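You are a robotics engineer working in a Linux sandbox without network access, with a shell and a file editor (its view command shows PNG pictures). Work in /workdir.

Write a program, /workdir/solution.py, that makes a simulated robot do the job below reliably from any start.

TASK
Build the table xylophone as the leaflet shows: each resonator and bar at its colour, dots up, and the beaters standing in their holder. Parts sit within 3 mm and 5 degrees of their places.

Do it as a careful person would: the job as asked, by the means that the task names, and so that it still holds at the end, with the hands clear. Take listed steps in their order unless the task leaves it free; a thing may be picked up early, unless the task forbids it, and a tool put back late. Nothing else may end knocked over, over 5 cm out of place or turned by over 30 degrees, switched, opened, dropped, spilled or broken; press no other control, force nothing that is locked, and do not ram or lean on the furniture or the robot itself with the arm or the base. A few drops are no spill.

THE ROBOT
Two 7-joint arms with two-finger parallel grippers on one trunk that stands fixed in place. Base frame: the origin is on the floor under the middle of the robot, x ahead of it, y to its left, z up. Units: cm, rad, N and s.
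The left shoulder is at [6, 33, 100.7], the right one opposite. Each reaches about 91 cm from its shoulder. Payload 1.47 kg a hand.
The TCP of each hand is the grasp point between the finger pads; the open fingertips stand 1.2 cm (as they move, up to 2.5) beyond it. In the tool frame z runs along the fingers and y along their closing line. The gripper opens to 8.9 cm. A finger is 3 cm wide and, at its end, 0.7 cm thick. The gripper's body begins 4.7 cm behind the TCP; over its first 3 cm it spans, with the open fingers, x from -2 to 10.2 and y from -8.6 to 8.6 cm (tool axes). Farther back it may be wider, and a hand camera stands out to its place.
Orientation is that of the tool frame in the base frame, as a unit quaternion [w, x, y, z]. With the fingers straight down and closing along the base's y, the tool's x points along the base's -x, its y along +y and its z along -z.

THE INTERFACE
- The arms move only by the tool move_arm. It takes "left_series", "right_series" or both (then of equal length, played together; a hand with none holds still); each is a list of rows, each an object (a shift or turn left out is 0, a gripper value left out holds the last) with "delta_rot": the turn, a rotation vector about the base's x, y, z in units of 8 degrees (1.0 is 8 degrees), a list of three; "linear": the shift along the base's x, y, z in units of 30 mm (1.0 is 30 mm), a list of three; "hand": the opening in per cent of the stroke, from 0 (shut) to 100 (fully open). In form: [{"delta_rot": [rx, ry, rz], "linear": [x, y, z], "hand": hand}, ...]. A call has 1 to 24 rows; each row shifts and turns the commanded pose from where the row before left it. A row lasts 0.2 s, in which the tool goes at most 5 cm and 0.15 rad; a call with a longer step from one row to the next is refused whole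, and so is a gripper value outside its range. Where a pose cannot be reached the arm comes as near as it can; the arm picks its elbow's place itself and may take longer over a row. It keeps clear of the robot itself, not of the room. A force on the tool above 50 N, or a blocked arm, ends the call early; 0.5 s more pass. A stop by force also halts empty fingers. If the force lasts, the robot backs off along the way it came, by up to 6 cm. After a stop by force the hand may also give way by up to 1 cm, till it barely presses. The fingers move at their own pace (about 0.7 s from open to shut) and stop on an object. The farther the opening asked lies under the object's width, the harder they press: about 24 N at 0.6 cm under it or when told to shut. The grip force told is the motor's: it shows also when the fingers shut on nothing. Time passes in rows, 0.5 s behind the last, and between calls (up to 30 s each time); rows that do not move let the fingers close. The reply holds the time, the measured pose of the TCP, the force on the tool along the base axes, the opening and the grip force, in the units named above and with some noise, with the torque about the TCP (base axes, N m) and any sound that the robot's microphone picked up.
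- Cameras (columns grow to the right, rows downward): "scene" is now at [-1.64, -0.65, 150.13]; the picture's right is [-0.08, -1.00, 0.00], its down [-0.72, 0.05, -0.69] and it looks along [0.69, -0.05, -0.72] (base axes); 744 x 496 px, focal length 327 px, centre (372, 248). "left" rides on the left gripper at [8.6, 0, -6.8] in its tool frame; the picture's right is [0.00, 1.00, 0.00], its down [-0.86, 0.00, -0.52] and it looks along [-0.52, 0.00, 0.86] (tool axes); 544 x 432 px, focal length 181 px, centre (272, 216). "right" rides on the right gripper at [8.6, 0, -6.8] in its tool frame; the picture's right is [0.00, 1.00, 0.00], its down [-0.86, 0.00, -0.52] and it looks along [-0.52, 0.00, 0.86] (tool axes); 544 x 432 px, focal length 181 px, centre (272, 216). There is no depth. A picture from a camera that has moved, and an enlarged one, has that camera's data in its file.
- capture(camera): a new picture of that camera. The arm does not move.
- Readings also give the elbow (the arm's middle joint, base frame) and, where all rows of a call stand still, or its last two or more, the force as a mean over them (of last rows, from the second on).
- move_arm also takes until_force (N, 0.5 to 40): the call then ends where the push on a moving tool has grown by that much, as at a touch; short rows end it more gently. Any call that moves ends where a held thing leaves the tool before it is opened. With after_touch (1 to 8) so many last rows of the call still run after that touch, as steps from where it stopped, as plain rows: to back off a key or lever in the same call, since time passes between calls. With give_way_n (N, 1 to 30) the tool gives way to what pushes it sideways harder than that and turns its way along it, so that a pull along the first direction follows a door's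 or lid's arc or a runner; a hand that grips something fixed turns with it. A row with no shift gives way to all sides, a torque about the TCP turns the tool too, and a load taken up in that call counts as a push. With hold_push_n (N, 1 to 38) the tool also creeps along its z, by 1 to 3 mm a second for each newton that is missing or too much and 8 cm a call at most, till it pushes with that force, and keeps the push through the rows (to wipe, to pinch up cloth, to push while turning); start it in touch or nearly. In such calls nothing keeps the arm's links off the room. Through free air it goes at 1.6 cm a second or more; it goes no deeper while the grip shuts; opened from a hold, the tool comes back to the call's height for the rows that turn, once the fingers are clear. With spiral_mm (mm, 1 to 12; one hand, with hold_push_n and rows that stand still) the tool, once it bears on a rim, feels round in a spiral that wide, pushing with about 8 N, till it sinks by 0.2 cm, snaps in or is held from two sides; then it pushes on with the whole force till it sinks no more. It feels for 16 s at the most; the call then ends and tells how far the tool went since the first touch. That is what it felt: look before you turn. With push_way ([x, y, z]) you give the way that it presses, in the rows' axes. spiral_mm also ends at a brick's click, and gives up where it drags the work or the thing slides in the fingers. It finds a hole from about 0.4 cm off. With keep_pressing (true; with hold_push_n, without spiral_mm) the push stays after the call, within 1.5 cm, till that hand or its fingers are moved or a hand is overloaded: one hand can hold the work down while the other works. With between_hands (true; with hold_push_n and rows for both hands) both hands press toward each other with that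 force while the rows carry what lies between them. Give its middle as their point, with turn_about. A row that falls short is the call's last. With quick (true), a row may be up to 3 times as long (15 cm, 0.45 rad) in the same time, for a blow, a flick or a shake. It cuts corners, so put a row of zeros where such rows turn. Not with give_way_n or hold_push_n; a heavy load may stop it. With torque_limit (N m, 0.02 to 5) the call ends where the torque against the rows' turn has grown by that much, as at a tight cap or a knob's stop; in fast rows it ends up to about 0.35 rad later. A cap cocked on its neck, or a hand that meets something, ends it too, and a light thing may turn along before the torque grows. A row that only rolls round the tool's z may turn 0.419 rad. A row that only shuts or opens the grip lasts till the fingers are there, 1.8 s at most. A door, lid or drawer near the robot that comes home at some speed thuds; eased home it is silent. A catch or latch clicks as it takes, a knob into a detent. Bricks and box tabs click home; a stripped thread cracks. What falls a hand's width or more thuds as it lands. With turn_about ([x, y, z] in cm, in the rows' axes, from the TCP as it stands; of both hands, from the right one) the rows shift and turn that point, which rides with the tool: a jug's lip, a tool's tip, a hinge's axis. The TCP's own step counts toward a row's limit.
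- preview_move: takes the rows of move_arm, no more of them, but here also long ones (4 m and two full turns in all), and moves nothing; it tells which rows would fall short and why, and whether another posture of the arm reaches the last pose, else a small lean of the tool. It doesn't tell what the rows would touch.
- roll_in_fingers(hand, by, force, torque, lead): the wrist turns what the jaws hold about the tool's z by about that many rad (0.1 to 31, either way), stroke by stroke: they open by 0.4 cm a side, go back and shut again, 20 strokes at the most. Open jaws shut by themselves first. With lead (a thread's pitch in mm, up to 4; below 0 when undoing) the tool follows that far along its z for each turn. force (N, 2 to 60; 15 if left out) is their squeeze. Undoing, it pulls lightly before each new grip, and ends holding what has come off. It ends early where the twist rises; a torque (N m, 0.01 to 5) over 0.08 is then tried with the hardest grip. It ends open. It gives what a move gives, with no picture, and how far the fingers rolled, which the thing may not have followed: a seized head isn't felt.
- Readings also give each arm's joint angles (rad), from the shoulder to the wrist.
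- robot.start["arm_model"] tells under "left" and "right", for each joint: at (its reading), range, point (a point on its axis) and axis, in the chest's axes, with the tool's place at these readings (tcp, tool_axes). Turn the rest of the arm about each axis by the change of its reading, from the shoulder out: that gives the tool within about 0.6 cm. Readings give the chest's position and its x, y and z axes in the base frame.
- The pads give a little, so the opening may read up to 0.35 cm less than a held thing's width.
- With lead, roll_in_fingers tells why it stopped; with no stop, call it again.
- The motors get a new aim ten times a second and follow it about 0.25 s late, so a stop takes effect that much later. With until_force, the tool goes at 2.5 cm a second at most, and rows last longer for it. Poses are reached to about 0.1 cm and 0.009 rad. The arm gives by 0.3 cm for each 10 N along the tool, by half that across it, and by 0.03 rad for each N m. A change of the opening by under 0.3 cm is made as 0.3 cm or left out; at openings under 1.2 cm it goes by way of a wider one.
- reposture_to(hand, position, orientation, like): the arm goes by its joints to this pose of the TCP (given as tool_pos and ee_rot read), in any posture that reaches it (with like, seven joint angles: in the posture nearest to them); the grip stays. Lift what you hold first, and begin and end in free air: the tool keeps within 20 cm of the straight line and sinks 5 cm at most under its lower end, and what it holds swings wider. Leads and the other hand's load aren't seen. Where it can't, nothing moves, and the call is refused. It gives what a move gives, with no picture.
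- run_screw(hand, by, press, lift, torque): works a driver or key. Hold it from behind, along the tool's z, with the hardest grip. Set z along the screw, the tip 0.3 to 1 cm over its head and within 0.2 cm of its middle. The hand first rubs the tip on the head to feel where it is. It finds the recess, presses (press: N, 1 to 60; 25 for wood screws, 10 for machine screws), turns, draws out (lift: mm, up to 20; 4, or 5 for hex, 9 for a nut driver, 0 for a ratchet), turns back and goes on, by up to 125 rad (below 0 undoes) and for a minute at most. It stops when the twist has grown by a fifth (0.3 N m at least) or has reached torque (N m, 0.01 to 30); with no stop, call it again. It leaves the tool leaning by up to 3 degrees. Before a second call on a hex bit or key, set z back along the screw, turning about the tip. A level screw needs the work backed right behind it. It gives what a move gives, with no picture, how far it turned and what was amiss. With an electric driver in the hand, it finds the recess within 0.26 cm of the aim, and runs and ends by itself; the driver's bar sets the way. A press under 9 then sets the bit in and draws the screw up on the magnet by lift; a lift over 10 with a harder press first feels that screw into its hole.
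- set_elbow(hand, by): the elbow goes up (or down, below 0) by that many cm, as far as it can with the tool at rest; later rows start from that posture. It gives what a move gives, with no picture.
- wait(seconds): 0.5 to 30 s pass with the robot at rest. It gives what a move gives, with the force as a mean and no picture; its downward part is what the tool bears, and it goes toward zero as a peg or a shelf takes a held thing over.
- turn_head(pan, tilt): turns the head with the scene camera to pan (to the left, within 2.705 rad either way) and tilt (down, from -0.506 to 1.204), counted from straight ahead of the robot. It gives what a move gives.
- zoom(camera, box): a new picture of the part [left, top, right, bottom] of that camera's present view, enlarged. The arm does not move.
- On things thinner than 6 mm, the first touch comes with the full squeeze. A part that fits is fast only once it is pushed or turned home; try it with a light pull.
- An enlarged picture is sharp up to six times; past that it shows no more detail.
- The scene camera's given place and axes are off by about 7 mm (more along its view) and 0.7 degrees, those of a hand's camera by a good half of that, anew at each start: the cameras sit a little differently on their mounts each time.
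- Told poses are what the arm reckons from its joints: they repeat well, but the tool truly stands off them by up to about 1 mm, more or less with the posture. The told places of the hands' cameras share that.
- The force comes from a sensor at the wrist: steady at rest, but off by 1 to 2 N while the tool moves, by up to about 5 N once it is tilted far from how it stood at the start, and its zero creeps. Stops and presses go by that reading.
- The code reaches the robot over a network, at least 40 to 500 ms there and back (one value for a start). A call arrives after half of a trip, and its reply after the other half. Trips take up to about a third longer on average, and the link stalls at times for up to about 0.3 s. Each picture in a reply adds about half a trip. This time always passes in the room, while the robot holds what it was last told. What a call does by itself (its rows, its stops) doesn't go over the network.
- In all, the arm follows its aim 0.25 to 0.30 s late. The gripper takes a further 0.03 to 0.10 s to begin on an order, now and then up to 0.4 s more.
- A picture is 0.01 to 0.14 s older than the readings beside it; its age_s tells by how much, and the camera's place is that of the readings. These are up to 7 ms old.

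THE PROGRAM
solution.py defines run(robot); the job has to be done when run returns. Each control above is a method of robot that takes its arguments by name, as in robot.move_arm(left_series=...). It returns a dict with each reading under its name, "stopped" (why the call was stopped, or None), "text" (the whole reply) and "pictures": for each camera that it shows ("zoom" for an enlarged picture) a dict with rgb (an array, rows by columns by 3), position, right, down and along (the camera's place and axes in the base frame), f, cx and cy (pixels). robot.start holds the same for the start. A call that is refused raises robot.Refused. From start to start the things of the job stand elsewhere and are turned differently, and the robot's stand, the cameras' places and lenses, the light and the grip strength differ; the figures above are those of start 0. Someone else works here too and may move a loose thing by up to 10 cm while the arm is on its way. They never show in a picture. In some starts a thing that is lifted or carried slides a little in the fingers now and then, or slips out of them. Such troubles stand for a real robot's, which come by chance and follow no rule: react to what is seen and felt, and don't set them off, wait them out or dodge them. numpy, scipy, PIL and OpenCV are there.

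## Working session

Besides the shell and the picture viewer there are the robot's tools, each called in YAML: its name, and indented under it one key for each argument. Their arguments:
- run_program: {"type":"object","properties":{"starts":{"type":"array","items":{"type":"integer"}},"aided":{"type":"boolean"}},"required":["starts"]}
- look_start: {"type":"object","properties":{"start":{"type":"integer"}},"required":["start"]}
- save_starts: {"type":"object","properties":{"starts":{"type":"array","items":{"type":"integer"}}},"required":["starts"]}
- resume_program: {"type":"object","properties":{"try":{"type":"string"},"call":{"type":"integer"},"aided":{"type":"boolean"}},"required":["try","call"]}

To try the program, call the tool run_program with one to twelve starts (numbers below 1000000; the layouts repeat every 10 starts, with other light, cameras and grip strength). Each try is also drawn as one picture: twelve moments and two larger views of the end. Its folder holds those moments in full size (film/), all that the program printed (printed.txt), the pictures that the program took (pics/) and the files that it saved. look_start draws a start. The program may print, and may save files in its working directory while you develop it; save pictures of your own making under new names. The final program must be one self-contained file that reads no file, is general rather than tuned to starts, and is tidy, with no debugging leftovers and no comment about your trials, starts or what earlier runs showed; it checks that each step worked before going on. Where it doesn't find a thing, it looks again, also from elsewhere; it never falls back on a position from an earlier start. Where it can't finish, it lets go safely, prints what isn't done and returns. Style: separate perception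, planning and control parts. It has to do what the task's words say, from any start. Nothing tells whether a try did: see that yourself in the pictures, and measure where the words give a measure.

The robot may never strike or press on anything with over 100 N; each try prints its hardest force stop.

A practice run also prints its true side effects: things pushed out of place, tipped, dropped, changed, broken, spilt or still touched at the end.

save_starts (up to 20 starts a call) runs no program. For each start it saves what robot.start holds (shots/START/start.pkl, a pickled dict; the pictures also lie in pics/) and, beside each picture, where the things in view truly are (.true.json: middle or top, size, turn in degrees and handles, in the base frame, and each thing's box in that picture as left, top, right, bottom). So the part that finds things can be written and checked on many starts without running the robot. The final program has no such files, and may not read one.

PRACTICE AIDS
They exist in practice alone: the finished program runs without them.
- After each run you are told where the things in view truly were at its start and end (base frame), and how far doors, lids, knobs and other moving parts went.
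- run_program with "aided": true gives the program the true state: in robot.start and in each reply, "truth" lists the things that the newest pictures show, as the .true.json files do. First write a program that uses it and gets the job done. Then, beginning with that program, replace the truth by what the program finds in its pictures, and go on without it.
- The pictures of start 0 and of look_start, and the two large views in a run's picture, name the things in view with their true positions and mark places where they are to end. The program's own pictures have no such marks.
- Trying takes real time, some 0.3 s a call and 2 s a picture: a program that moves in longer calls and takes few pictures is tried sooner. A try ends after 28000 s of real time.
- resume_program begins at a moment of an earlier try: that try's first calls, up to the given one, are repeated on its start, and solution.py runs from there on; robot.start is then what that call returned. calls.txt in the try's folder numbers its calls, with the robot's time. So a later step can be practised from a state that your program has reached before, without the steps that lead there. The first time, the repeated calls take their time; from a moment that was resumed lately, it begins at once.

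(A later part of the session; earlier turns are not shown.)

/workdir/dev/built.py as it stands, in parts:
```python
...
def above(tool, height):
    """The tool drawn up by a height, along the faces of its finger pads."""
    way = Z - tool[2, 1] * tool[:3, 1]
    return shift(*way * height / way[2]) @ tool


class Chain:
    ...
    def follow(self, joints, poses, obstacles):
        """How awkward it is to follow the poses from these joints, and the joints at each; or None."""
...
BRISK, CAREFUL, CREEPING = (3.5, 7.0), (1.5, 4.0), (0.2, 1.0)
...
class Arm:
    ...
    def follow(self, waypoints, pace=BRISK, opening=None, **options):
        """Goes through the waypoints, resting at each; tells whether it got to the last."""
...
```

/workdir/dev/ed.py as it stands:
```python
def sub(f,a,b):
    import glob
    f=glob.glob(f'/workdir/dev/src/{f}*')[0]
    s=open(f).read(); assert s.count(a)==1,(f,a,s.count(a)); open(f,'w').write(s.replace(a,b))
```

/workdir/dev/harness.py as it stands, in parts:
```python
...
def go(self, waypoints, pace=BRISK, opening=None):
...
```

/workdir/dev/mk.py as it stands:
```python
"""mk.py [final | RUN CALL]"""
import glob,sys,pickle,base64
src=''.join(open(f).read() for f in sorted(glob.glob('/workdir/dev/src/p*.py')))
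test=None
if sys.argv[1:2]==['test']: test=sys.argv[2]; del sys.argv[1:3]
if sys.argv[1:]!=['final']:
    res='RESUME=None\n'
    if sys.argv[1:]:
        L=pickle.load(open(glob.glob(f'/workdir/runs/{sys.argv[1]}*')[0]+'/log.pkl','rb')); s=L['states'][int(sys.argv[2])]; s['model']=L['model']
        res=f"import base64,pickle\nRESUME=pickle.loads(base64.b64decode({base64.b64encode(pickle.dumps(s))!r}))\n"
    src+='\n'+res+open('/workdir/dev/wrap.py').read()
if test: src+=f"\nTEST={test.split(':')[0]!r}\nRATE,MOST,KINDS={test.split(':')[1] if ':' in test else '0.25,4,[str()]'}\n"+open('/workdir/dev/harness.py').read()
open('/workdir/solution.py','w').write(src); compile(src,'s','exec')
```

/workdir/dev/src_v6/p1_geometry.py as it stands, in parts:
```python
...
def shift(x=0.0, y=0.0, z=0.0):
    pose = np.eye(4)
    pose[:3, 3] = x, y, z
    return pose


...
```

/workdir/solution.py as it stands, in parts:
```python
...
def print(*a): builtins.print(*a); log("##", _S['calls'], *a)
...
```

```bash
cd /workdir/dev; PYTHONPATH=. python3 - <<'E'
from ed import sub
sub('p5','''        """Moves along the table while it presses down."""
        self.follow([shift(*offset) @ self.aim], (0.4, 1.0), hold_push_n=force, push_way=[0, 0, -1])
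''','''        """Moves along the table while it presses down, and lifts off."""
        self.follow([shift(*offset) @ self.aim], (0.4, 1.0), hold_push_n=force, push_way=[0, 0, -1])
        self.follow([above(self.aim, 2.0)], CAREFUL)
''')
sub('p6',"arm.go([above(arm.aim, 9.0)], CAREFUL)\n        if not self.watch","arm.go([above(arm.aim, 7.5)], CAREFUL)\n        if not self.watch")
E
cat src/p1_geometry.py src/p2_things.py
```

```text
"""Builds the table xylophone: resonators, pin rails, bars, then the beaters.

Units are cm, degrees (rad for joints) and N. A pose is a 4x4 matrix.
Parts of this file: geometry, models of the things, perception, planning, control, the job.
"""
from collections import namedtuple
from contextlib import suppress
from functools import lru_cache
from itertools import product

import cv2
import numpy as np
from scipy.optimize import least_squares
from scipy.spatial.transform import Rotation

# ======================================================================================
# Geometry
# ======================================================================================

X, Y, Z = np.eye(3)
inv = np.linalg.inv
norm = np.linalg.norm


def shift(x=0.0, y=0.0, z=0.0):
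    pose = np.eye(4)
    pose[:3, 3] = x, y, z
    return pose


def turn(axis, degrees=1.0):
    """The turn about an axis through the origin; the axis' length multiplies the angle."""
    pose = np.eye(4)
    pose[:3, :3] = cv2.Rodrigues(np.radians(degrees) * np.asarray(axis, float))[0]
    return pose


def unit(vectors):
    return vectors / np.maximum(norm(vectors, axis=-1, keepdims=True), 1e-9)


def heading(vector):
    return np.degrees(np.arctan2(vector[1], vector[0]))


def raised(pose, by):
    return shift(z=by) @ pose


def levelled(pose):
    return shift(*pose[:3, 3]) @ turn(Z, heading(pose[:3, 0]))


def moved(pose, points):
    return points @ pose[:3, :3].T + pose[:3, 3]


def nudged(pose, step):
    """The pose shifted by step[:3] and turned on the spot by the rotation vector step[3:]."""
    result = turn(step[3:]) @ pose
    result[:3, 3] = pose[:3, 3] + step[:3]
    return result


def turned_about(pose, point):
    """The pose after half a turn about the upright through a point."""
    return shift(*point) @ turn(Z, 180) @ shift(*-point) @ pose


def step_between(start, end):
    """The step that nudges start into end."""
    rotation = Rotation.from_matrix(end[:3, :3] @ start[:3, :3].T)
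    return np.r_[end[:3, 3] - start[:3, 3], rotation.as_rotvec(degrees=True)]


def gap_between(start, end):
    """Distance and angle between two poses."""
    step = step_between(start, end)
    return norm(step[:3]), norm(step[3:])


def poses_along(waypoints, length, angle):
    """Poses from the first waypoint to the last, at most a length and an angle apart."""
    poses = [waypoints[0]]
    for start, end in zip(waypoints, waypoints[1:]):
        step = step_between(start, end)
        count = int(np.ceil(max(norm(step[:3]) / length, norm(step[3:]) / angle, 1e-3)))
        poses += [nudged(start, step * (i + 1) / count) for i in range(count)]
    return poses


Solid = namedtuple("Solid", "pose half round")


def box(xs, ys, zs):
    limits = np.array([xs, ys, zs], float)
    return Solid(shift(*limits.mean(axis=1)), np.ptp(limits, axis=1) / 2, False)


def cylinder(radius, zs, x=0.0, y=0.0):
    return box((x - radius, x + radius), (y - radius, y + radius), zs)._replace(round=True)


def posed(pose, solids, grow=0.0):
    return [Solid(pose @ solid.pose, solid.half + grow, solid.round) for solid in solids]


def skin(solid, spacing):
    """Points all over the surface of a solid."""
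    counts = np.ceil(2 * solid.half / spacing).astype(int) + 1
    grid = np.array(list(product(*[np.linspace(-1, 1, count) for count in counts])))
    grid = grid[np.abs(grid).max(axis=1) == 1]
    if solid.round:
        grid[:, :2] = unit(grid[:, :2]) * np.abs(grid[:, :2]).max(axis=1, keepdims=True)
    return moved(solid.pose, grid * solid.half)


class Solids:
    """Boxes and cylinders that answer for many points at once."""

    def __init__(self, solids):
        poses = np.array([solid.pose for solid in solids])
        self.centres, self.axes = poses[:, :3, 3], poses[:, :3, :3]
        self.halves = np.array([solid.half for solid in solids])
        self.round = np.array([solid.round for solid in solids])

    def _beyond(self, points, which):
        local = np.abs((points[None] - self.centres[which, None]) @ self.axes[which])
        is_round = self.round[which]
        local[is_round, :, 0] = np.hypot(local[is_round, :, 0], local[is_round, :, 1])
        local[is_round, :, 1] = -1e3
        beyond = local - self.halves[which, None]
        return norm(np.maximum(beyond, 0), axis=2) + np.minimum(beyond.max(axis=2), 0)

    def distance(self, points, limit):
        """Distance of each point from the nearest solid, at most limit; negative inside."""
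        middle = (points.min(axis=0) + points.max(axis=0)) / 2
        radius = norm(points - middle, axis=1).max()
        near = np.flatnonzero(self._beyond(middle[None], slice(None))[:, 0] < radius + limit)
        return self._beyond(points, near).min(axis=0, initial=limit)

    def hide(self, eye, points):
        """Which points a solid hides from the eye."""
        origin = (eye - self.centres[:, None]) @ self.axes
        ray = (points - eye) @ self.axes + 1e-9
        half = self.halves[:, None]
        middle, width = -origin / ray, np.abs(half / ray)
        square = (ray[..., :2] ** 2).sum(axis=2)
        nearest = -(origin[..., :2] * ray[..., :2]).sum(axis=2) / square
        chord = nearest ** 2 - ((origin[..., :2] ** 2).sum(axis=2) - half[..., 0] ** 2) / square
        middle[self.round, :, :2] = nearest[self.round, :, None]
        width[self.round, :, :2] = (np.sign(chord) * np.sqrt(np.abs(chord)))[self.round, :, None]
        enter, leave = (middle - width).max(axis=2), (middle + width).min(axis=2)
        return ((enter < leave) & (enter < 1) & (leave > 0)).any(axis=0)


# ======================================================================================
# Models of the things
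# ======================================================================================

COLOURS = ("red", "orange", "yellow", "green", "teal", "blue", "purple", "pink")

# Hue and its tolerance, then the ranges of saturation and of brightness (the table's is 1).
PAINTS = {
    "red": (3, 9, 0.62, 1.0, 0.2, 9.0),
    "orange": (24, 5.5, 0.72, 1.0, 0.3, 9.0),
    "yellow": (50, 6.5, 0.52, 1.0, 0.3, 9.0),
    "green": (122, 22, 0.35, 1.0, 0.2, 9.0),
    "teal": (180, 16, 0.4, 1.0, 0.2, 9.0),
    "blue": (219, 14, 0.42, 1.0, 0.2, 9.0),
    "purple": (267, 18, 0.35, 1.0, 0.14, 9.0),
    "pink": (343, 20, 0.2, 0.54, 0.28, 9.0),
    "wood": (38, 7, 0.28, 0.62, 0.55, 9.0),
    "rosewood": (22, 8, 0.3, 0.65, 0.2, 1.1),
    "felt": (0, 9, 0.45, 0.8, 0.25, 1.3),
    "grey": (0, 180, 0.0, 0.18, 0.35, 9.0),
    "dark": (0, 180, 0.0, 1.0, 0.0, 0.35),
}
PAINT_NAMES = list(PAINTS)

# A point of an outline; inward leads from it to the middle of the painted patch.
EDGE = np.dtype([("point", float, 3), ("along", float, 3), ("inward", float, 3), ("paint", int)])
# Points that show a paint (or, unless present, anything else) where their normals face the eye.
# doubt is high for shiny metal, which may mirror any colour.
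Patch = namedtuple("Patch", "points normals paint present doubt", defaults=[0.03])


def edges(points, along, inward, paint):
    result = np.empty(len(points), EDGE)
    result["point"], result["along"], result["inward"] = points, along, inward
    result["paint"] = PAINT_NAMES.index(paint)
    return result


def moved_edges(pose, outline):
    result = outline.copy()
    result["point"] = moved(pose, outline["point"])
    for field in ("along", "inward"):
        result[field] = outline[field] @ pose[:3, :3].T
    return result


def spokes(count):
    angles = (np.arange(count) + 0.5) * 2 * np.pi / count
    return np.c_[np.cos(angles), np.sin(angles), np.zeros(count)]


def lattice(xs, ys, zs):
    return np.array(list(product(*map(np.atleast_1d, (xs, ys, zs)))), float)


def line_edges(start, end, inward, paint, spacing=0.5):
    count = max(int(norm(end - start) / spacing), 3)
    shares = np.linspace(0, 1, count + 2)[1:-1, None]
    return edges(start + shares * (end - start), unit(end - start), inward, paint)


def ring_edges(eye, centre, radius, paint, count=16, outside=False):
    """A circle on a face that looks up, with the paint inside or outside it; none at a grazing view."""
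    out = spokes(count if unit(eye - centre)[2] > 0.3 else 0)
    return edges(centre + radius * out, np.cross(Z, out), (radius if outside else -radius) * out, paint)


def silhouette(eye, solid, paint, spacing=0.5):
    """The outline of a solid as the eye sees it."""
    eye, half, found = moved(inv(solid.pose), eye), solid.half, []
    if solid.round:
        radius, out = half[0], spokes(int(12 * half[0] / spacing))
        for side in (-1, 1):
            rim = out[(out @ eye > radius) != (side * eye[2] > half[2])]
            points = radius * rim + side * half[2] * Z
            found.append(edges(points, np.cross(Z, rim), -points, paint))
            if norm(eye[:2]) > 1.05 * radius:
                angle = np.arctan2(eye[1], eye[0]) + side * np.arccos(radius / norm(eye[:2]))
                flank = radius * np.array([np.cos(angle), np.sin(angle), 0])
                found.append(line_edges(flank - half * Z, flank + half * Z, -flank, paint, spacing))
    else:
        for axis, first, second in product(range(3), (-1, 1), (-1, 1)):
            signs = np.roll([0, first, second], axis)
            if (signs * eye > half).sum() == 1:
                reach = half * (signs == 0)
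                found.append(line_edges(signs * half - reach, signs * half + reach, -signs * half, paint, spacing))
    return moved_edges(solid.pose, np.concatenate(found or [np.empty(0, EDGE)]))


def ball_edges(eye, radius, paint):
    towards, sine = unit(eye), radius / norm(eye)
    across = unit(np.cross(towards, np.eye(3)[np.abs(towards).argmin()]))
    out = spokes(32) @ np.array([across, np.cross(towards, across), towards])
    points = radius * (sine * towards + np.sqrt(1 - sine ** 2) * out)
    return edges(points, np.cross(towards, out), -points, paint)


def yawed(rest, yaws):
    return [turn(Z, yaw) @ rest for yaw in yaws]


class Thing:
    """A rigid thing whose pose is kept relative to its holder: None, the frame or an arm.

    Each kind gives its solids, its outline, the patches that tell it from other things, key
    points with their paints (the last for when it isn't upright), and its rests: how it can
    lie on a table at height zero, the usual way first. A part also gives:
    lays           the rests, turned in various ways, in which it may be put down on its way
    halfway        those in which it is put down first when it is overturned
    twists         the turns about its z that leave it as it was
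    mating_points  where it first meets its seat
    entry          how far above its seat it begins to engage
    hold           how far it must have engaged to be let go
    drop           from how high above its seat it may be let go
    held_doubt     how far off it may be in the fingers, and seated_doubt in its seat
    seated_gap     how far from its seat it may be seen and still count as seated
    least_cover    which share of its outline must show against the table
    """

    seated_doubt, seated_gap, hold, least_cover = (0.3, 0.3, 0.05, 0.2, 0.2, 2.0), 0.28, 0.8, 0.2

    def __init__(self, name, kind=None):
        self.name, self.kind, self.holder, self.local = name, kind or name, None, None

    @property
    def pose(self):
        return self.local if self.holder is None else self.holder.pose @ self.local

    @property
    def middle(self):
        return self.solids[0].pose[:3, 3]

    def put(self, pose, holder=None):
        """Notes where it is; a pose of None means that it is lost."""
        self.holder = holder
        self.local = pose if holder is None else inv(holder.pose) @ pose

    def forget(self):
        self.holder = self.local = None

    def leaning(self, table_height):
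        """Whether it lies in none of its rests, but on or against something."""
        return not any(abs(self.pose[2, 3] - table_height - rest[2, 3]) < 0.35
                       and abs(np.arccos(np.clip(self.pose[2, 2], -1, 1)) - np.arccos(rest[2, 2])) < 0.05
                       for rest in self.rests)

    def overturned(self):
        """Whether the hand can't turn far enough to right it in one go."""
        return self.pose[2, 2] < -0.5

    def named_pose(self, pose):
        """Of the poses that can't be told apart in a picture, the one to take it for."""
        return pose

    def like(self, pose, model):
        """Of all the poses that look the same as pose, the one nearest to the model."""
        relative = inv(pose) @ model
        angle = np.degrees(np.arctan2(relative[1, 0] - relative[0, 1], relative[0, 0] + relative[1, 1]))
        period = 360 / len(self.twists)
        return pose @ turn(Z, angle if period < 90 else period * round(angle / period))


class Frame(Thing):
    """Origin: top of the deck, amid the row of holes; x points away, y towards the red end."""

    HEIGHT, SPACING, DOT_X = 9.44, 4.2, 2.5
    POSTS = ((5.66, 17.39), (3.84, -17.39))
    HOLDER_HOLE, HOLDER_DEPTH = np.array([3.6, -21.1, -3.0]), 5.0

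    def __init__(self):
        super().__init__("frame")
        self.deck = box((-7.38, 7.38), (-19.0, 19.0), (-0.62, 0))
        self.solids = [self.deck, box((-7.3, 7.3), (-18.6, 18.6), (-8.3, -0.62)),
                       box((-7.8, 7.8), (-23.0, 19.4), (-self.HEIGHT, -8.3)),
                       box((-6.0, 6.0), (-22.6, -19.6), (-8.3, self.HOLDER_HOLE[2]))]
        self.solids += [cylinder(0.3, (0, 1.28), side * x, y) for x, y in self.POSTS for side in (-1, 1)]
        self.patches = [Patch(lattice((-self.DOT_X, self.DOT_X), self.slot(k), 0), Z, colour, True)
                        for k, colour in enumerate(COLOURS)]
        self.patches.append(Patch(lattice((-6.8, 6.8), np.linspace(-18, 18, 7), 0), Z, "wood", True))
        self.keys = [(np.array([self.DOT_X, self.slot(4), 0]), COLOURS[4])]
        self.rests, self.twists = [shift(z=self.HEIGHT)], (0,)
        self.leaflet_space = posed(shift(12.5) @ turn(Y, 12), [box((0, 25), (-30, 30), (0, 32))])

    @classmethod
    def slot(cls, index):
        return (3.5 - index) * cls.SPACING

    def outline(self, eye):
        found = [silhouette(eye, self.deck, "wood", 1.0)]
        for side in (-1, 1):
            found.append(ring_edges(eye, self.HOLDER_HOLE * (side, 1, 1), 0.5, "dark", 40))
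            found += [ring_edges(eye, np.array([side * self.DOT_X, self.slot(k), 0]), 0.5, colour)
                      for k, colour in enumerate(COLOURS)]
        return np.concatenate(found)


class Resonator(Thing):
    """Origin: middle of the collar's top; z points up."""

    LENGTHS = (8.2, 7.3, 6.5, 6.1, 5.4, 4.8, 4.3, 4.0)
    RADIUS, TUBE, MOUTH, COLLAR = 1.74, 1.4, 1.26, 1.4
    held_doubt = (0.3, 0.1, 0.06, 0.3, 0.5, 0.3)

    def __init__(self, index):
        super().__init__(f"{COLOURS[index]} resonator")
        self.index, self.colour, self.length = index, COLOURS[index], self.LENGTHS[index]
        self.solids = [cylinder(self.RADIUS, (-self.COLLAR, -0.06)), cylinder(self.TUBE, (-self.length, -self.COLLAR))]
        out = spokes(16)
        self.patches = [Patch(1.5 * out, Z, self.colour, True), Patch(0.8 * out, Z, self.colour, False),
                        Patch(self.RADIUS * out - 0.3 * Z, out, self.colour, True),
                        Patch(self.RADIUS * out - 1.1 * Z, out, self.colour, True),
                        Patch(2.4 * out + 0.8 * Z, None, self.colour, False),
                        Patch(self.TUBE * out - (self.length - 0.5) * Z, out, "grey", True, 0.3),
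                        Patch(0.8 * out - self.length * Z, -Z, "grey", True)]
        self.keys = [(np.array([1.6, 0, -0.3]), self.colour)]
        slope = np.degrees(np.arctan2(self.RADIUS - self.TUBE, self.length - self.COLLAR))
        self.rests = [shift(z=self.length), shift(z=self.RADIUS + 0.08) @ turn(Y, slope - 90), turn(X, 180)]
        self.lays = self.rests[:1] + yawed(self.rests[1], range(-80, 81, 40))
        self.halfway = yawed(self.rests[1], range(0, 360, 30))
        self.twists, self.entry = range(0, 360, 10), self.length - self.COLLAR
        self.drop = min(self.entry - 0.8, 2.6)

    def mating_points(self):
        return np.array([-self.length * Z])

    def outline(self, eye):
        """The collar's underside isn't painted, so the collar is outlined as if seen from no lower."""
        level = np.maximum(eye, (-np.inf, -np.inf, 0.01 - self.COLLAR))
        return np.concatenate([silhouette(level, self.solids[0], self.colour, 0.3),
                               silhouette(eye, self.solids[1], "grey"),
                               ring_edges(eye, np.zeros(3), self.MOUTH, self.colour, 32, outside=True)])


class Rail(Thing):
    """Origin: middle of the underside; y runs along it."""

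    HALF_LENGTH, HALF_WIDTH, WOOD, FELT, TOP = 18.4, 0.8, 1.7, 1.85, 4.08
    HOLE_Y, PIN_SPACING, PIN = 17.415, 4.206, 0.2
    held_doubt = (0.3, 0.1, 0.2, 0.2, 1.0, 1.0)

    def __init__(self, number):
        super().__init__(f"pin rail {number + 1}", "pin rail")
        self.solids = [box((-self.HALF_WIDTH, self.HALF_WIDTH), (-self.HALF_LENGTH, self.HALF_LENGTH), (0, self.WOOD)),
                       box((-0.74, 0.74), (-16.6, 16.6), (self.WOOD, self.FELT))]
        self.solids += [cylinder(self.PIN, (self.FELT, self.TOP), y=(k - 3.5) * self.PIN_SPACING) for k in range(8)]
        ys = np.arange(-3, 4) * self.PIN_SPACING
        self.patches = [Patch(lattice(0, np.r_[ys, -16, 16], self.FELT), Z, "felt", True),
                        Patch(lattice((-0.55, 0.55), (-17.9, -17.1, 17.1, 17.9), self.WOOD), Z, "wood", True),
                        Patch(lattice(0, (-19.2, 19.2), self.WOOD), Z, "felt", False)]
        self.patches += [Patch(lattice(side * self.HALF_WIDTH, ys * 1.4, 0.8), side * X, "wood", True) for side in (-1, 1)]
        self.patches.append(Patch(lattice(0, ys * 1.3, 0), -Z, "wood", True))
        self.keys = [(self.FELT * Z, "felt"), (self.WOOD / 2 * Z, "wood")]
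        self.rests = [np.eye(4), shift(z=self.HALF_WIDTH) @ turn(Y, -90)]
        self.lays = yawed(self.rests[0], (-15, 0, 15))
        self.halfway = [shift(z=0.3) @ turn(Y, tilt) @ lay for tilt in (-22, 22) for lay in self.lays]
        self.twists, self.entry, self.drop = (0, 180), 1.3, 0.15

    def overturned(self):
        return self.pose[2, 2] < 0.5

    def mating_points(self):
        return lattice(0, (-self.HOLE_Y, self.HOLE_Y), 0)

    def outline(self, eye):
        wood = silhouette(eye, self.solids[0], "wood")
        beside_felt = (wood["point"][:, 2] > self.WOOD - 0.01) & (np.abs(wood["point"][:, 1]) < 16.7)
        found = [wood[~beside_felt], silhouette(eye, self.solids[1], "felt")]
        found += [silhouette(eye, pin, "grey", 0.4) for pin in self.solids[2:]]
        found += [ring_edges(eye, np.array([0, y, self.WOOD]), 0.37, "wood", outside=True)
                  for y in (-self.HOLE_Y, self.HOLE_Y)]
        return np.concatenate(found)


class Bar(Thing):
    """Origin: middle of the dot; x runs along it, away from the player."""

    HALF_WIDTH, THICKNESS, DOT = 1.6, 1.4, 1.17
    held_doubt, least_cover = (0.3, 0.1, 0.2, 0.3, 1.5, 0.3), 0.58

    def __init__(self, index):
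        super().__init__(f"{COLOURS[index]} bar")
        self.index, self.colour = index, COLOURS[index]
        half = self.half_length = 10.0 - 0.4 * index
        self.hole_x = 0.552 * half
        self.solids = [box((-half, half), (-self.HALF_WIDTH, self.HALF_WIDTH), (-self.THICKNESS, 0))]
        ends = box((half - 2, half + 1), (-self.HALF_WIDTH - 1, self.HALF_WIDTH + 1), (-self.THICKNESS - 1, -0.2))
        self.keep_out = [ends] + posed(turn(Z, 180), [ends])
        xs = np.array([-half + 0.5, -0.72 * half, -2.2, 2.2, 0.72 * half, half - 0.5])
        self.patches = [Patch(0.92 * spokes(12), Z, self.colour, True),
                        Patch(lattice(xs, (-1.1, 1.1), 0), Z, "rosewood", True),
                        Patch(0.92 * spokes(12) - self.THICKNESS * Z, -Z, "rosewood", True),
                        Patch(lattice(xs, (-1.1, 1.1), -self.THICKNESS), -Z, "rosewood", True)]
        self.patches += [Patch(lattice(xs, side * self.HALF_WIDTH, -0.7), side * Y, "rosewood", True) for side in (-1, 1)]
        self.keys = [(0.92 * Y, self.colour), (np.array([2.5, 0, -self.THICKNESS / 2]), "rosewood")]
        self.rests = [shift(z=self.THICKNESS), turn(X, 180), shift(z=self.HALF_WIDTH) @ turn(X, 90), shift(z=half) @ turn(Y, 90)]
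        self.lays, self.halfway = yawed(self.rests[0], range(-45, 46, 15)), yawed(self.rests[3], range(0, 360, 30))
        self.twists, self.entry, self.drop = (0,), Rail.TOP - Rail.FELT, 0.45

    def overturned(self):
        return self.pose[2, 2] < 0.5 and abs(self.pose[2, 0]) < 0.7

    def named_pose(self, pose):
        """Its x is taken to point away, so that the letter reads right; on end, to point down."""
        return pose @ turn(Z, 180) if pose[0, 0] - 2 * round(pose[2, 0]) < 0 else pose

    def mating_points(self):
        return lattice((-self.hole_x, self.hole_x), 0, -self.THICKNESS)

    def outline(self, eye):
        found = [silhouette(eye, self.solids[0], "rosewood", 0.3), ring_edges(eye, np.zeros(3), self.DOT, self.colour, 40)]
        for face, side in product((np.eye(4), shift(z=-self.THICKNESS) @ turn(X, 180)), (-1, 1)):
            found.append(moved_edges(face, ring_edges(moved(face, eye), side * self.hole_x * X, 0.33, "dark")))
        return np.concatenate(found)


class Beater(Thing):
    """Origin: middle of the ball; the stick runs down -z."""

    BALL, STICK, LENGTH = 1.1, 0.4, 19.05
    held_doubt = (0.1, 0.1, 0.12, 0.4, 1.0, 0.1)
    seated_doubt, seated_gap, hold = (0.5, 0.5, 0.5, 2.0, 2.0, 1.0), 1.3, 2.5

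    def __init__(self, number):
        super().__init__(f"beater {number + 1}", "beater")
        self.solids = [cylinder(self.STICK, (-self.LENGTH, -self.BALL)), cylinder(0.9, (-0.9, 0.9))]
        self.patches = [Patch(0.5 * np.r_[np.eye(3), -np.eye(3)], None, "blue", True),
                        Patch(lattice(0, 0, np.linspace(-18.3, -2.5, 16)), None, "wood", True),
                        Patch(lattice(0, (-1.1, 1.1), np.linspace(-18.3, -2.5, 8)), None, "wood", False)]
        self.keys = [(np.zeros(3), "blue")]
        slope = np.degrees(np.arcsin((self.BALL - self.STICK) / self.LENGTH))
        self.rests = [shift(z=self.BALL) @ turn(Y, slope - 90)]
        self.lays = self.halfway = yawed(self.rests[0], range(-80, 81, 20))
        self.twists, self.entry, self.drop = np.arange(0, 360, 7.5), Frame.HOLDER_DEPTH, 1.5

    def mating_points(self):
        return np.array([-self.LENGTH * Z])

    def outline(self, eye):
        return np.concatenate([silhouette(eye, self.solids[0], "wood", 0.3), ball_edges(eye, self.BALL, "blue")])


def finger_tip(width):
    """How far the fingertips stand beyond the TCP at an opening."""
    return np.sqrt(5.5 ** 2 - (width / 2 - 0.9) ** 2) - 3.0


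def link(start, end, depth, thickness):
    """A bar of the finger linkage between two points (y, z) of the tool frame."""
    start, end = np.r_[0, start], np.r_[0, end]
    pose = shift(*(start + end) / 2) @ turn(X, np.degrees(np.arctan2(*(end - start)[:0:-1])))
    return Solid(pose, np.array([depth, norm(end - start) + thickness, thickness]) / 2, False)


@lru_cache(maxsize=None)
def gripper(width):
    """The solids of the fingers and of the rest of the hand at an opening, in the tool frame."""
    tip, half = finger_tip(width), width / 2
    elbow = np.array([half + 4.2 - 0.9 * (width / 8.9) ** 4, tip - 7.5])
    finger = [box((-1.5, 1.5), (half, half + 0.7), (tip - 5.0, tip)),
              box((-1.0, 1.0), (half + 0.7, half + 1.2), (tip - 4.0, tip - 0.9))]
    linkage = [link((half + 0.9, tip - 4.6), elbow + (-0.1, 0.3), 2.8, 1.7), link(elbow, (4.5, -10.5), 2.0, 1.2),
               link((half + 0.9, tip - 4.8), (1.6, -7.5), 2.8, 1.2)]
    body = [box((-3.0, 3.0), (-5.1, 5.1), (-8.0, -4.7)), box((-3.75, 3.75), (-5.1, 5.1), (-15.0, -8.0)),
            box((-5.6, -3.2), (-2.0, 2.0), (-12.0, -8.4)), cylinder(4.5, (-26.0, -15.0)),
            box((3.7, 10.8), (-1.4, 1.4), (-12.0, -7.0))]
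    mirror = turn(Z, 180)
    return finger + posed(mirror, finger), linkage + posed(mirror, linkage) + body


def finger_outline(width):
    """The edges of the finger pads that the hand's own camera sees, in the tool frame."""
    tip, inner, outer = finger_tip(width) - 0.11, width / 2 + 0.03, width / 2 + 0.79
    lines = [((-1.48, inner, tip - 3.0), (-1.48, inner, tip - 0.2), (1, 1, 0)),
             ((-1.3, inner, tip), (1.3, inner, tip), (0, 1, -1)),
             ((1.48, inner + 0.1, tip), (1.48, outer - 0.15, tip), (-1, 0, -1)),
             ((1.48, outer, tip - 0.1), (1.48, outer, tip - 0.8), (-1, -1, 0))]
    return np.concatenate([line_edges(*np.array(line) * (1, side, 1), "dark", 0.15)
                           for line in lines for side in (-1, 1)])


class World:
    """All that is known about the table: its height and where each thing is."""

    def __init__(self):
        self.table_height, self.frame = None, Frame()
        self.resonators, self.bars = [Resonator(k) for k in range(8)], [Bar(k) for k in range(8)]
        self.rails, self.beaters = [Rail(0), Rail(1)], [Beater(0), Beater(1)]
        self.parts = self.resonators + self.rails + self.bars + self.beaters
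        self.seated = {}

    def loose(self):
        return [part for part in self.parts if part.local is not None and part.holder is None]

    def stand_frame(self, pose):
        self.frame.put(levelled(pose))
        self.table_height = pose[2, 3] - Frame.HEIGHT

    def note_seated(self, part, pose):
        self.seated[part] = self.side_for(part)
        part.put(pose, self.frame)

    def lost(self):
        return [part for part in self.parts if part.local is None]

    def solids(self, but=(), grow=0.0):
        things = [thing for thing in [self.frame] + self.parts if thing.local is not None and thing not in but]
        return [solid for thing in things for solid in posed(thing.pose, thing.solids, grow)]

    def obstacles(self, but=(), ahead=False):
        """What the hands keep clear of; or, looking ahead, what they will once all bars are on.

        Seated bars count as centred on their pins, since they give way that far.
        """
        table = box((45, 115), (-150, 150), (self.table_height - 4, self.table_height))
        bars = [bar for bar in self.bars if ahead or bar in self.seated]
        solids = self.solids([*but, *bars]) + posed(self.frame.pose, self.frame.leaflet_space) + [table]
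        return Solids(solids + [solid for bar in bars for solid in posed(self.seat(bar), bar.solids + bar.keep_out)])

    def side_for(self, part):
        """The seat that a rail or beater takes: 1 for the far one, which comes first, else -1."""
        if part in self.seated:
            return self.seated[part]
        return -1 if any(type(other) is type(part) and side > 0 for other, side in self.seated.items()) else 1

    def seat(self, part):
        """The pose in which a part belongs on the frame."""
        frame, side = self.frame, self.side_for(part)
        if isinstance(part, Resonator):
            local = shift(0, frame.slot(part.index), part.COLLAR)
        elif isinstance(part, Rail):
            (x_red, y_red), (x_pink, y_pink) = frame.POSTS
            local = shift(side * (x_red + x_pink) / 2) @ turn(Z, -side * np.degrees(np.arctan2(x_red - x_pink, y_red - y_pink)))
        elif isinstance(part, Bar):
            pin = np.array([0, (3.5 - part.index) * Rail.PIN_SPACING, Rail.FELT])
            pins = [moved(rail.local, pin * (1, np.sign(rail.local[1, 1]), 1)) for rail in self.rails]
            near, far = sorted(pins, key=lambda point: point[0])
            local = shift(*(near + far)[:2] / 2, Rail.FELT + part.THICKNESS) @ turn(Z, heading(far - near))
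        else:
            local = shift(*frame.HOLDER_HOLE * (side, 1, 1) + (part.LENGTH - frame.HOLDER_DEPTH) * Z)
        return frame.pose @ local
```

```bash
cd /workdir/dev; cat src/p3_perception.py
```

```text
# ======================================================================================
# Perception
# ======================================================================================

PAINT_TABLE = np.array(list(PAINTS.values()), np.float32)
GREY, DARK = PAINT_NAMES.index("grey"), PAINT_NAMES.index("dark")
# Edges of these paints often stand before the same paint, so they aren't missed.
FAINT = [PAINT_NAMES.index(paint) for paint in ("grey", "wood", "rosewood")]


def likeness(colours, paint):
    """From 0 to 1: how well balanced colours (rows, columns, 3) match a paint, or one per row."""
    hue, saturation, value = cv2.split(cv2.cvtColor(colours, cv2.COLOR_RGB2HSV))
    middle, spread, dullest, richest, darkest, brightest = PAINT_TABLE[np.atleast_1d(paint)].T[:, :, None]
    off_hue = np.abs((hue - middle + 180) % 360 - 180)
    return (np.clip(2.4 - 1.4 * off_hue / spread, 0, 1)
            * np.clip(1 + np.minimum(saturation - dullest, richest - saturation) / 0.12, 0, 1)
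            * np.clip(1 + np.minimum(value - darkest, brightest - value) / 0.2, 0, 1))


class View:
    """One picture with its camera's pose, corrected by the error of the camera's mount."""

    def __init__(self, picture, mount, blockers=()):
        axes = np.c_[picture["right"], picture["down"], picture["along"]]
        self.told = shift(*picture["position"])
        self.told[:3, :3] = Rotation.from_matrix(axes).as_matrix()
        self.pose = self.told @ mount
        self.focal, self.centre = picture["f"], np.array([picture["cx"], picture["cy"]]) - 0.5
        self.image = cv2.GaussianBlur(picture["rgb"].astype(np.float32), (0, 0), 0.7)
        self.size = np.array(self.image.shape[1::-1])
        self.blockers, self.maps = list(blockers), {}
        self.covered = self._mask(self.blockers)

    @property
    def eye(self):
        return self.pose[:3, 3]

    def project(self, points):
        """Pixels and depths of points."""
        local = (points - self.eye) @ self.pose[:3, :3]
        depth = np.maximum(local[..., 2], 1e-3)
        return self.focal * local[..., :2] / depth[..., None] + self.centre, depth

    def on_plane(self, pixels, height):
        rays = np.c_[(pixels - self.centre) / self.focal, np.ones(len(pixels))] @ self.pose[:3, :3].T
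        rays = rays[rays[:, 2] < -0.05]
        return self.eye + rays * ((height - self.eye[2]) / rays[:, 2:])

    def _mask(self, solids):
        mask = np.zeros(self.image.shape[:2], np.uint8)
        for solid in solids:
            pixels, depth = self.project(skin(solid, 3.0))
            if (depth > 0.5).sum() > 2:
                cv2.fillConvexPoly(mask, cv2.convexHull(np.rint(pixels[depth > 0.5]).astype(np.int32)), 1)
        return mask > 0

    def cells(self, points):
        """Index of the pixel of each point, and whether that pixel shows the room."""
        pixels = np.rint(np.clip(self.project(points)[0], -1, 1e4)).astype(int)
        inside = ((pixels >= 0) & (pixels < self.size)).all(axis=-1)
        index = np.where(inside, pixels[..., 1] * self.size[0] + pixels[..., 0], 0)
        return index, inside & ~self.covered.ravel()[index]

    def balance(self, table_height, tint):
        """Makes the bare table white, and gives its colour; of a known tint only the brightness may change."""
        index, shown = self.cells(lattice(np.arange(52, 90), np.arange(-56, 57), table_height))
        colours = self.image.reshape(-1, 3)[index[shown]]
        if tint is None:
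            grey = colours[colours.min(axis=1) > np.maximum(0.68 * colours.max(axis=1), 35)]
            colour = np.median(grey if len(grey) else self.image.reshape(-1, 3), axis=0)
        else:
            ratios = colours / tint
            gains = ratios[(np.ptp(ratios, axis=1) < 0.1 * ratios[:, 1]) & (ratios[:, 1] > 0.45), 1]
            colour = tint * (np.median(gains) if len(gains) > 150 else 1)
        self.image /= colour.astype(np.float32)
        return colour

    def paint_map(self, paint):
        if paint not in self.maps:
            self.maps[paint] = likeness(self.image, PAINT_NAMES.index(paint))
        return self.maps[paint]


def agreement(view, thing, poses):
    """For each pose: from 0 to 1, how well the view shows the thing's patches there."""
    axes, origins = poses[:, :3, :3].transpose(0, 2, 1), poses[:, None, :3, 3]
    logs, weights = 0.0, 0.0
    for patch in thing.patches:
        points = patch.points @ axes + origins
        index, shown = view.cells(points)
        facing = np.ones_like(shown)
        if patch.normals is not None:
            normals = np.broadcast_to(patch.normals, patch.points.shape) @ axes
            facing = (normals * unit(view.eye - points)).sum(axis=2) > 0.25
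        match = view.paint_map(patch.paint).ravel()[index]
        match = np.where(shown, match if patch.present else 1 - match, 0.55)
        weight = np.minimum(facing.sum(axis=1) / 2, 1)
        share = (match * facing).sum(axis=1) / np.maximum(facing.sum(axis=1), 1)
        logs += weight * np.log(np.maximum(share + 0.03, patch.doubt))
        weights += weight
    return np.exp(logs / np.maximum(weights, 1e-6)) * (weights > 0)


def guesses(view, thing, rest, height, region, count=3):
    """The best few distinct poses in which the thing rests at a height with its key on its paint."""
    key, paint = thing.keys[0 if rest[2, 2] > 0.5 else -1]
    pixels = np.argwhere((view.paint_map(paint) > 0.6) & ~view.covered)[:, ::-1]
    level = height + moved(rest, key)[2]
    cells, hits = np.unique(np.rint(view.on_plane(pixels, level)[:, :2] / 0.4), axis=0, return_counts=True)
    spots = np.c_[0.4 * cells, np.full(len(cells), level)][np.argsort(-hits)]
    spots = spots[region(spots)][:600]
    radius = max(norm(moved(rest, patch.points - key)[:, :2], axis=1).max() for patch in thing.patches)
    turns = np.array([turn(Z, yaw) for yaw in np.linspace(0, 360, int(12 * radius), endpoint=False)])
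    turned = turns @ shift(*-moved(rest, key)) @ rest
    turned[:, 2, 3] = height + rest[2, 3]
    scored = []
    for first in range(0, len(spots), 100):
        poses = np.repeat(turned[None], len(spots[first:first + 100]), axis=0)
        poses[:, :, :2, 3] += spots[first:first + 100, None, :2]
        scores = agreement(view, thing, poses.reshape(-1, 4, 4)).reshape(len(poses), -1)
        scored += [(row.max(), options[row.argmax()]) for row, options in zip(scores, poses)]
    found = []
    for score, pose in sorted(scored, key=lambda guess: -guess[0]):
        if score > 0.5 and len(found) < count and all(gap_between(pose, other)[0] > 1.2 for _, other in found):
            found.append((score, pose))
    return found


# sought: how many edges ought to be found anywhere; plain: how many against the bare table.
Marks = namedtuple("Marks", "view points pixels normals sought plain")


def find_marks(view, outline, pose, blockers, reach):
    """Looks up to reach cm to each side of an outline for the edges of its paints."""
    world = moved_edges(pose, outline)
    pixels, depth = view.project(world["point"])
    along, inward = (100 * (view.project(world["point"] + 0.01 * world[field])[0] - pixels) for field in ("along", "inward"))
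    normals = unit(along[:, ::-1] * (1, -1))
    breadth = (normals * inward).sum(axis=1)
    normals *= -np.sign(breadth[:, None])
    keep = (depth > 2) & (np.abs(breadth) > 1.6) & ((pixels > 4) & (pixels < view.size - 5)).all(axis=1)
    if blockers:
        keep[keep] = ~Solids(blockers).hide(view.eye, world["point"][keep])
    outline, pixels, depth, normals = outline[keep], pixels[keep], depth[keep], normals[keep]
    if not keep.any():
        return Marks(view, outline["point"], pixels, normals, 0, 0)
    span = np.clip(reach * view.focal / depth, 1.5, 45)[:, None]
    offsets = np.arange(-2 * int(span.max()) - 8, 2 * int(span.max()) + 9) / 2
    across = (pixels[:, None] + offsets[:, None] * normals[:, None]).astype(np.float32)
    colours = cv2.remap(view.image, across, None, cv2.INTER_LINEAR, borderMode=cv2.BORDER_REPLICATE)
    match, light = likeness(colours, outline["paint"]), colours.max(axis=2) + 0.03
    drop = match[:, :-8] - match[:, 8:]
    drop = np.where(outline["paint"][:, None] == DARK, 1.4 * (0.9 - light[:, :-8] / light[:, 8:]), drop)
    slope = norm(colours[:, 5:-3] - colours[:, 3:-5], axis=2)
    offsets = offsets[4:-4]
    peak = (slope >= np.roll(slope, 1, axis=1)) & (slope >= np.roll(slope, -1, axis=1)) & (np.abs(offsets) <= span)
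    merit = peak * np.sqrt(slope) * (drop > 0.3) * drop * (1 - 0.4 * (offsets / span) ** 2)
    rows, best = np.arange(len(merit)), merit[:, 1:-1].argmax(axis=1) + 1
    before, top, after = (slope[rows, best + i] for i in (-1, 0, 1))
    offset = offsets[best] + 0.25 * (before - after) / np.minimum(before - 2 * top + after, -1e-6)
    good = merit[rows, best] > 0.05
    return Marks(view, outline["point"][good], (pixels + offset[:, None] * normals)[good], normals[good],
                 (good | ~np.isin(outline["paint"], FAINT)).sum(), (good | (outline["paint"] != GREY)).sum())


def misfit(marks, pose):
    """How far each mark lies off the outline (cm), its noise, and its change with a nudge."""
    view, points = marks.view, moved(pose, marks.points)
    pixels, depth = view.project(points)
    errors = ((marks.pixels - pixels) * marks.normals).sum(axis=1) * depth / view.focal
    slant = ((pixels - view.centre) * marks.normals).sum(axis=1) / view.focal
    gradient = np.c_[marks.normals, -slant] @ view.pose[:3, :3].T
    change = np.c_[gradient, np.radians(np.cross(points - pose[:3, 3], gradient))]
    return errors, np.hypot(0.025, 0.4 * depth / view.focal), change


Fit = namedtuple("Fit", "pose support cover count marks")


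def fit_outline(views, outline_for, pose, doubt, solids_for, reach, axes=np.eye(3)):
    """Fits a pose to the edges in the views.

    doubt is the spread of the given pose: shifts along and turns about the given axes.
    support tells which share of the outline that should be in sight was found in its place.
    """
    prior = np.kron(np.eye(2), axes.T) / np.asarray(doubt, float)[:, None]
    guess = pose
    for scope in np.geomspace(reach, 0.1, 3 + int(reach > 0.4) + int(reach > 0.9)):
        marks = [find_marks(view, outline_for(moved(inv(pose), view.eye)), pose,
                            solids_for(pose, view), scope) for view in views]
        for _ in range(4):
            errors, noise, change = map(np.concatenate, zip(*[misfit(m, pose) for m in marks]))
            weights = 1 / (2 * noise * np.hypot(1, errors / np.hypot(noise, scope / 4)))
            system = np.r_[change * weights[:, None], prior]
            wanted = np.r_[errors * weights, prior @ step_between(pose, guess)]
            pose = nudged(pose, np.linalg.lstsq(system, wanted, rcond=None)[0])
    count = int((np.abs(errors) < 2 * noise).sum())
    return Fit(pose, count / max(sum(m.sought for m in marks), 1), count / max(sum(m.plain for m in marks), 1), count, marks)


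def calibrate(sightings, frame_pose, frame_doubt):
    """One camera's mount error and the frame's pose, from marks on the frame and the fingers.

    Each sighting is marks with the pose of what they lie on, or with None for the frame.
    """
    doubt = np.r_[[0.5] * 6, frame_doubt]

    def errors(values):
        found = [values / doubt]
        for marks, pose in sightings:
            marks.view.pose = marks.view.told @ nudged(np.eye(4), values[:6])
            error, noise, _ = misfit(marks, nudged(frame_pose, values[6:]) if pose is None else pose)
            found.append(np.arctan(error / noise / 3))
        return np.concatenate(found)

    values = least_squares(errors, np.zeros(12), x_scale=doubt).x
    return nudged(np.eye(4), values[:6]), nudged(frame_pose, values[6:])


# Doubts: of a part on the table or leaning, and of the frame, also as an uncalibrated camera sees it.
RESTING = (1.0, 1.0, 0.06, 0.15, 0.15, 5.0)
LEANING = (1.0, 1.0, 0.7, 8.0, 8.0, 8.0)
STANDING = (0.5, 0.5, 0.15, 0.25, 0.25, 1.5)
UNCALIBRATED = (2.0, 2.0, 2.0, 0.6, 0.6, 3.0)


def track(world, thing, views, pose, doubt, reach, axes=np.eye(3)):
    """Fits a thing, with all that sits on it, while the other known things may hide it."""
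    members = {thing: np.eye(4), **{part: part.local for part in world.parts if part.holder is thing}}
    others = world.solids(members, -0.04)
    own = [solid for member, local in members.items() for solid in posed(local, member.solids, -0.04)]

    def outline_for(eye):
        return np.concatenate([moved_edges(local, member.outline(moved(inv(local), eye))) for member, local in members.items()])

    return fit_outline(views, outline_for, pose, doubt, lambda at, view: others + posed(at, own) + view.blockers, reach, axes)


def frame_marks(world, view, pose):
    return track(world, world.frame, [view], pose, [1.0] * 6, 0.35).marks[0]


def finger_marks(view, tool, width):
    outline = finger_outline(width)
    return fit_outline([view], lambda eye: outline, tool, [0.5] * 6, lambda pose, view: [], 1.0).marks[0]


def overlaps(world, thing, pose):
    """Whether the thing would be inside one of the loose parts."""
    others = [solid for part in world.loose() if part is not thing for solid in posed(part.pose, part.solids)]
    points = np.concatenate([skin(solid, 1.0) for solid in posed(pose, thing.solids)])
    return bool(others) and Solids(others).distance(points, 1.0).min() < -0.5


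def borne(world, part, pose):
    """Whether the part would rest on the table or on something else, rather than float."""
    points = np.concatenate([skin(solid, 1.0) for solid in posed(pose, part.solids)])
    height = points[:, 2].min() - world.table_height
    return height > -0.8 and min(height, Solids(world.solids([part])).distance(points, 1.0).min()) < 0.8


def quality(view, thing, fit):
    return agreement(view, thing, fit.pose[None])[0] * fit.support * (fit.count > 15 and fit.cover > thing.least_cover)


def around(pose, radius):
    return lambda spots: norm(spots[:, :2] - pose[:2, 3], axis=1) < radius


def within_reach(spots):
    return (spots[:, 0] > 45) & (spots[:, 0] < 105) & (np.abs(spots[:, 1]) < 66)


def vacant(world, thing, view, region):
    """Narrows a region to the spots that no other known thing fills or hides."""
    twins = [part for part in world.parts if part.kind == thing.kind and part is not thing and part.local is not None]
    others = world.solids([thing], 0.4) + [solid for part in twins for solid in posed(part.pose, part.solids, 1.0)]
    return lambda spots: region(spots) & ~Solids(others).hide(view.eye, spots) if others else region(spots)


def best_pose(thing, sightings):
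    """The pose of the best of some fits, each given with its view; or None if none is good."""
    rated = [(quality(view, thing, fit), fit) for view, fit in sightings]
    rated = [(merit * np.sqrt(fit.count), fit.pose) for merit, fit in rated if merit > 0.42]
    return thing.named_pose(max(rated, key=lambda option: option[0])[1]) if rated else None


def resting_fits(world, thing, views, heights, region, doubt=RESTING):
    """Fits of the thing lying at one of the heights, each with its view; the usual way of lying first."""
    found = []
    for rest in thing.rests:
        for view in views:
            free = vacant(world, thing, view, region)
            options = [guess for height in heights for guess in guesses(view, thing, rest, height, free)]
            poses = [pose for _, pose in sorted(options, key=lambda guess: -guess[0])[:3]]
            if rest is not thing.rests[0]:
                poses += [turned_about(pose, moved(pose, thing.middle)) for pose in poses]
            fits = [track(world, thing, [view], pose, doubt, 0.7) for pose in poses]
            found += [(view, fit) for fit in fits if not overlaps(world, thing, fit.pose)]
        if any(quality(view, thing, fit) > 0.8 for view, fit in found):
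            break
    return found


def search(world, thing, views, heights, doubt=RESTING):
    """The pose in which the views show the thing lying anywhere at one of the heights; or None."""
    return best_pose(thing, resting_fits(world, thing, views, heights, within_reach, doubt))


def confirm(world, part, views):
    """The pose of a loose part if the views show it about where it was, else None."""
    pose = best_pose(part, [(view, track(world, part, [view], part.pose, RESTING, 0.5)) for view in views])
    return pose if pose is None or gap_between(part.pose, pose)[0] > 0.8 else part.pose


def best_in_all(world, part, views, poses):
    """The pose, fitted from one of these, that suits all the views best; or None. Leaning must fit clearly better."""
    rated = []
    for pose, (doubt, reach, weight) in product(poses, ((RESTING, 0.7, 1.0), (LEANING, 1.2, 0.8))):
        fit = track(world, part, views, pose, doubt, reach)
        merit = fit.support * np.mean([agreement(view, part, fit.pose[None])[0] for view in views])
        if merit > 0.4 and fit.count > 30 and fit.cover > 0.8 * part.least_cover and borne(world, part, fit.pose):
            rated.append((weight * merit * fit.count, fit.pose))
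    return part.named_pose(max(rated, key=lambda option: option[0])[1]) if rated else None


def search_closely(world, part, views):
    """The pose of a part from close views of where it was seen; or None."""
    fits = resting_fits(world, part, views, [world.table_height], around(part.pose, 14))
    fits.sort(key=lambda sighting: -sighting[1].support * sighting[1].count)
    return best_in_all(world, part, views, [part.pose] + [fit.pose for _, fit in fits[:6]])


def search_leaning(world, part, views, more_views=()):
    """The pose of a part that lies on or against something: guessed in some views, fitted in all; or None."""
    tilts = [turn(axis, angle) for axis in (X, Y) for angle in (0, 15, 35, 60, 90, 120, 150, 175)][1:]
    heights, all_views, best = world.table_height + np.arange(0.5, 18, 1.2), [*views, *more_views], []
    for tilt in tilts:
        poses = [pose for view, height in product(views, heights)
                 for _, pose in guesses(view, part, tilt, height, vacant(world, part, view, within_reach), 1)
                 if borne(world, part, pose)]
        if poses:
            scores = sum(agreement(view, part, np.array(poses)) for view in all_views)
            best += [poses[index] for index in np.argsort(-scores)[:2]]
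    return best_in_all(world, part, all_views, best)


def frame_guesses(world, view, last):
    """Poses to try for a frame that isn't at its last pose: beside it, or where its dots or bars are."""
    frame, height = world.frame, world.table_height
    poses = [shift(*offset) @ last for offset in lattice((0, -2.5, 2.5), (0, -2.5, 2.5), 0)]
    poses += [pose for _, pose in guesses(view, frame, frame.rests[0], height, around(last, 18))]
    for bar in [bar for bar in world.bars if bar in world.seated][-3:]:
        for _, pose in guesses(view, bar, bar.rests[0], height + frame.HEIGHT + Rail.FELT, around(bar.pose, 14), 1):
            poses += [pose @ turn(Z, yaw) @ inv(bar.local) for yaw in (0, 180)]
    return poses


def follow_frame(world, view, doubt=STANDING):
    """The frame's pose as this view shows it, also if it has been moved; or None."""
    frame = world.frame
    last = levelled(frame.pose)
    last[2, 3] = world.table_height + frame.HEIGHT
    best = track(world, frame, [view], last, doubt, 0.5)
    if best.support < 0.55 or doubt is UNCALIBRATED:
        wide = np.maximum(doubt, (2, 2, 0, 0, 0, 4))
        fits = [track(world, frame, [view], pose, wide, 1.5) for pose in frame_guesses(world, view, last)]
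        best = max([best] + fits, key=lambda fit: fit.support * fit.count)
    return best.pose if best.support > 0.4 and best.count > 60 else None


def follow_loose(world, part, view):
    """The pose of a loose part as this view shows it, also if it has been moved; or None."""
    fit = track(world, part, [view], part.pose, RESTING, 0.6)
    if quality(view, part, fit) > 0.55:
        return fit.pose
    elsewhere = resting_fits(world, part, [view], [world.table_height], around(part.pose, 14))
    return best_pose(part, [(view, fit)] + elsewhere)


def in_plain_view(world, part, view):
    """Whether the view would show most of the part, and from near enough."""
    points = moved(part.pose, part.outline(moved(inv(part.pose), view.eye))["point"])
    shown = view.cells(points)[1] & ~Solids(world.solids([part])).hide(view.eye, points)
    return shown.mean() > 0.6 and norm(points.mean(axis=0) - view.eye) < 32


def follow_held(world, part, views, gripped):
    """The pose of a part in the fingers, in which it may have slid from the gripped pose; or None."""
    axes, doubt = gripped[:3, :3], np.array(part.held_doubt)
    fit = track(world, part, views, gripped, doubt, 0.4, axes)
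    if fit.marks[0].sought < 20:
        return gripped
    if fit.support < 0.6:
        starts = [gripped @ shift(x, 0, z) @ turn(Y, tilt * doubt[4]) for x, z, tilt in product((-0.6, 0, 0.6), (0, -0.6), (-4, 0, 4))]
        fits = [track(world, part, views, pose, doubt * (2, 1, 2, 1, 3, 1), 0.6, axes) for pose in starts]
        best = max(fits, key=lambda other: other.count * other.support)
        fit = best if best.support > fit.support + 0.15 else fit
    return fit.pose if fit.support > 0.4 and fit.count > 11 else None


def follow_hole(world, beater, view):
    """The frame's pose, level and at its own height, shifted so that the beater's hole is where the view shows it."""
    frame, hole = world.frame, world.frame.HOLDER_HOLE * (world.side_for(beater), 1, 1)
    spot, = view.on_plane(view.project(moved(frame.pose, hole[None]))[0], world.table_height + frame.HEIGHT + hole[2])
    stick = posed(beater.pose, beater.solids, 0.1)
    fit = fit_outline([view], lambda eye: ring_edges(eye, np.zeros(3), 0.5, "dark", 40), shift(*spot),
                      (0.5, 0.5, 1e-3, 1e-3, 1e-3, 1e-3), lambda pose, view: stick, 0.5)
    found = fit.pose if fit.support > 0.4 and fit.count > 10 else shift(*spot)
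    return found @ turn(Z, heading(frame.pose[:3, 0])) @ shift(*-hole)


def by_touch(part, pose, eye, height):
    """A held part's pose, moved along the line of sight so that its end is at a height that it touched."""
    end, = moved(pose, part.mating_points())
    ray, error = unit(end - eye), height - end[2]
    return shift(*ray * error / ray[2]) @ pose if abs(error) < 0.8 else pose


def seated_pose(world, part, view):
    """The part's pose if the view shows it in its seat, else None."""
    seat = world.seat(part)
    fit = track(world, part, [view], seat, part.seated_doubt, 0.4)
    distance, angle = gap_between(part.like(fit.pose, seat), seat)
    return fit.pose if fit.support > 0.42 and fit.count > 15 and distance < part.seated_gap and angle < 3.5 else None
```

```bash
cd /workdir/dev; cp -r src src_v7; python3 mk.py final; python3 -m pyflakes ../solution.py 2>&1 | head; awk 'length>120{c++} length>130{d++} END{print c,d}' ../solution.py; for f in src/p*.py; do awk -v f=$(basename $f) 'length>120{print substr(f,1,2)":"NR": "length}' $f; done | tr '\n' ' '
python3 - <<'E'
import ast,re
s=open('/workdir/solution.py').read(); t=ast.parse(s)
names=set()
for n in ast.walk(t):
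    if isinstance(n,(ast.FunctionDef,ast.ClassDef)): names.add(n.name)
    if isinstance(n,ast.Name) and isinstance(n.ctx,ast.Store): names.add(n.id)
    if isinstance(n,ast.Attribute) and isinstance(n.ctx,ast.Store): names.add(n.attr)
    if isinstance(n,ast.arg): names.add(n.arg)
print([n for n in names if len(re.findall(r'\b'+n+r'\b',s))<2])
for f in ast.walk(t):
    if isinstance(f,ast.FunctionDef):
        st={n.id for n in ast.walk(f) if isinstance(n,ast.Name) and isinstance(n.ctx,ast.Store)}|{a.arg for a in f.args.args}
        ld={n.id for n in ast.walk(f) if isinstance(n,ast.Name) and isinstance(n.ctx,ast.Load)}
        u=st-ld-{'_','self'}
        if u: print(f.name,u)
E
```

```text
python3.13: No module named pyflakes
26 6
p2:251: 123 p2:294: 122 p2:296: 129 p2:311: 123 p2:433: 128 p3:139: 125 p3:200: 125 p3:236: 128 p3:238: 126 p3:397: 135 p4:108: 127 p4:158: 133 p4:343: 125 p4:357: 135 p4:376: 134 p4:413: 131 p4:445: 124 p4:447: 137 p4:489: 127 p5:142: 122 p6:29: 127 p6:80: 124 p6:88: 124 p6:260: 122 p6:364: 123 p6:384: 128 ['run']
```

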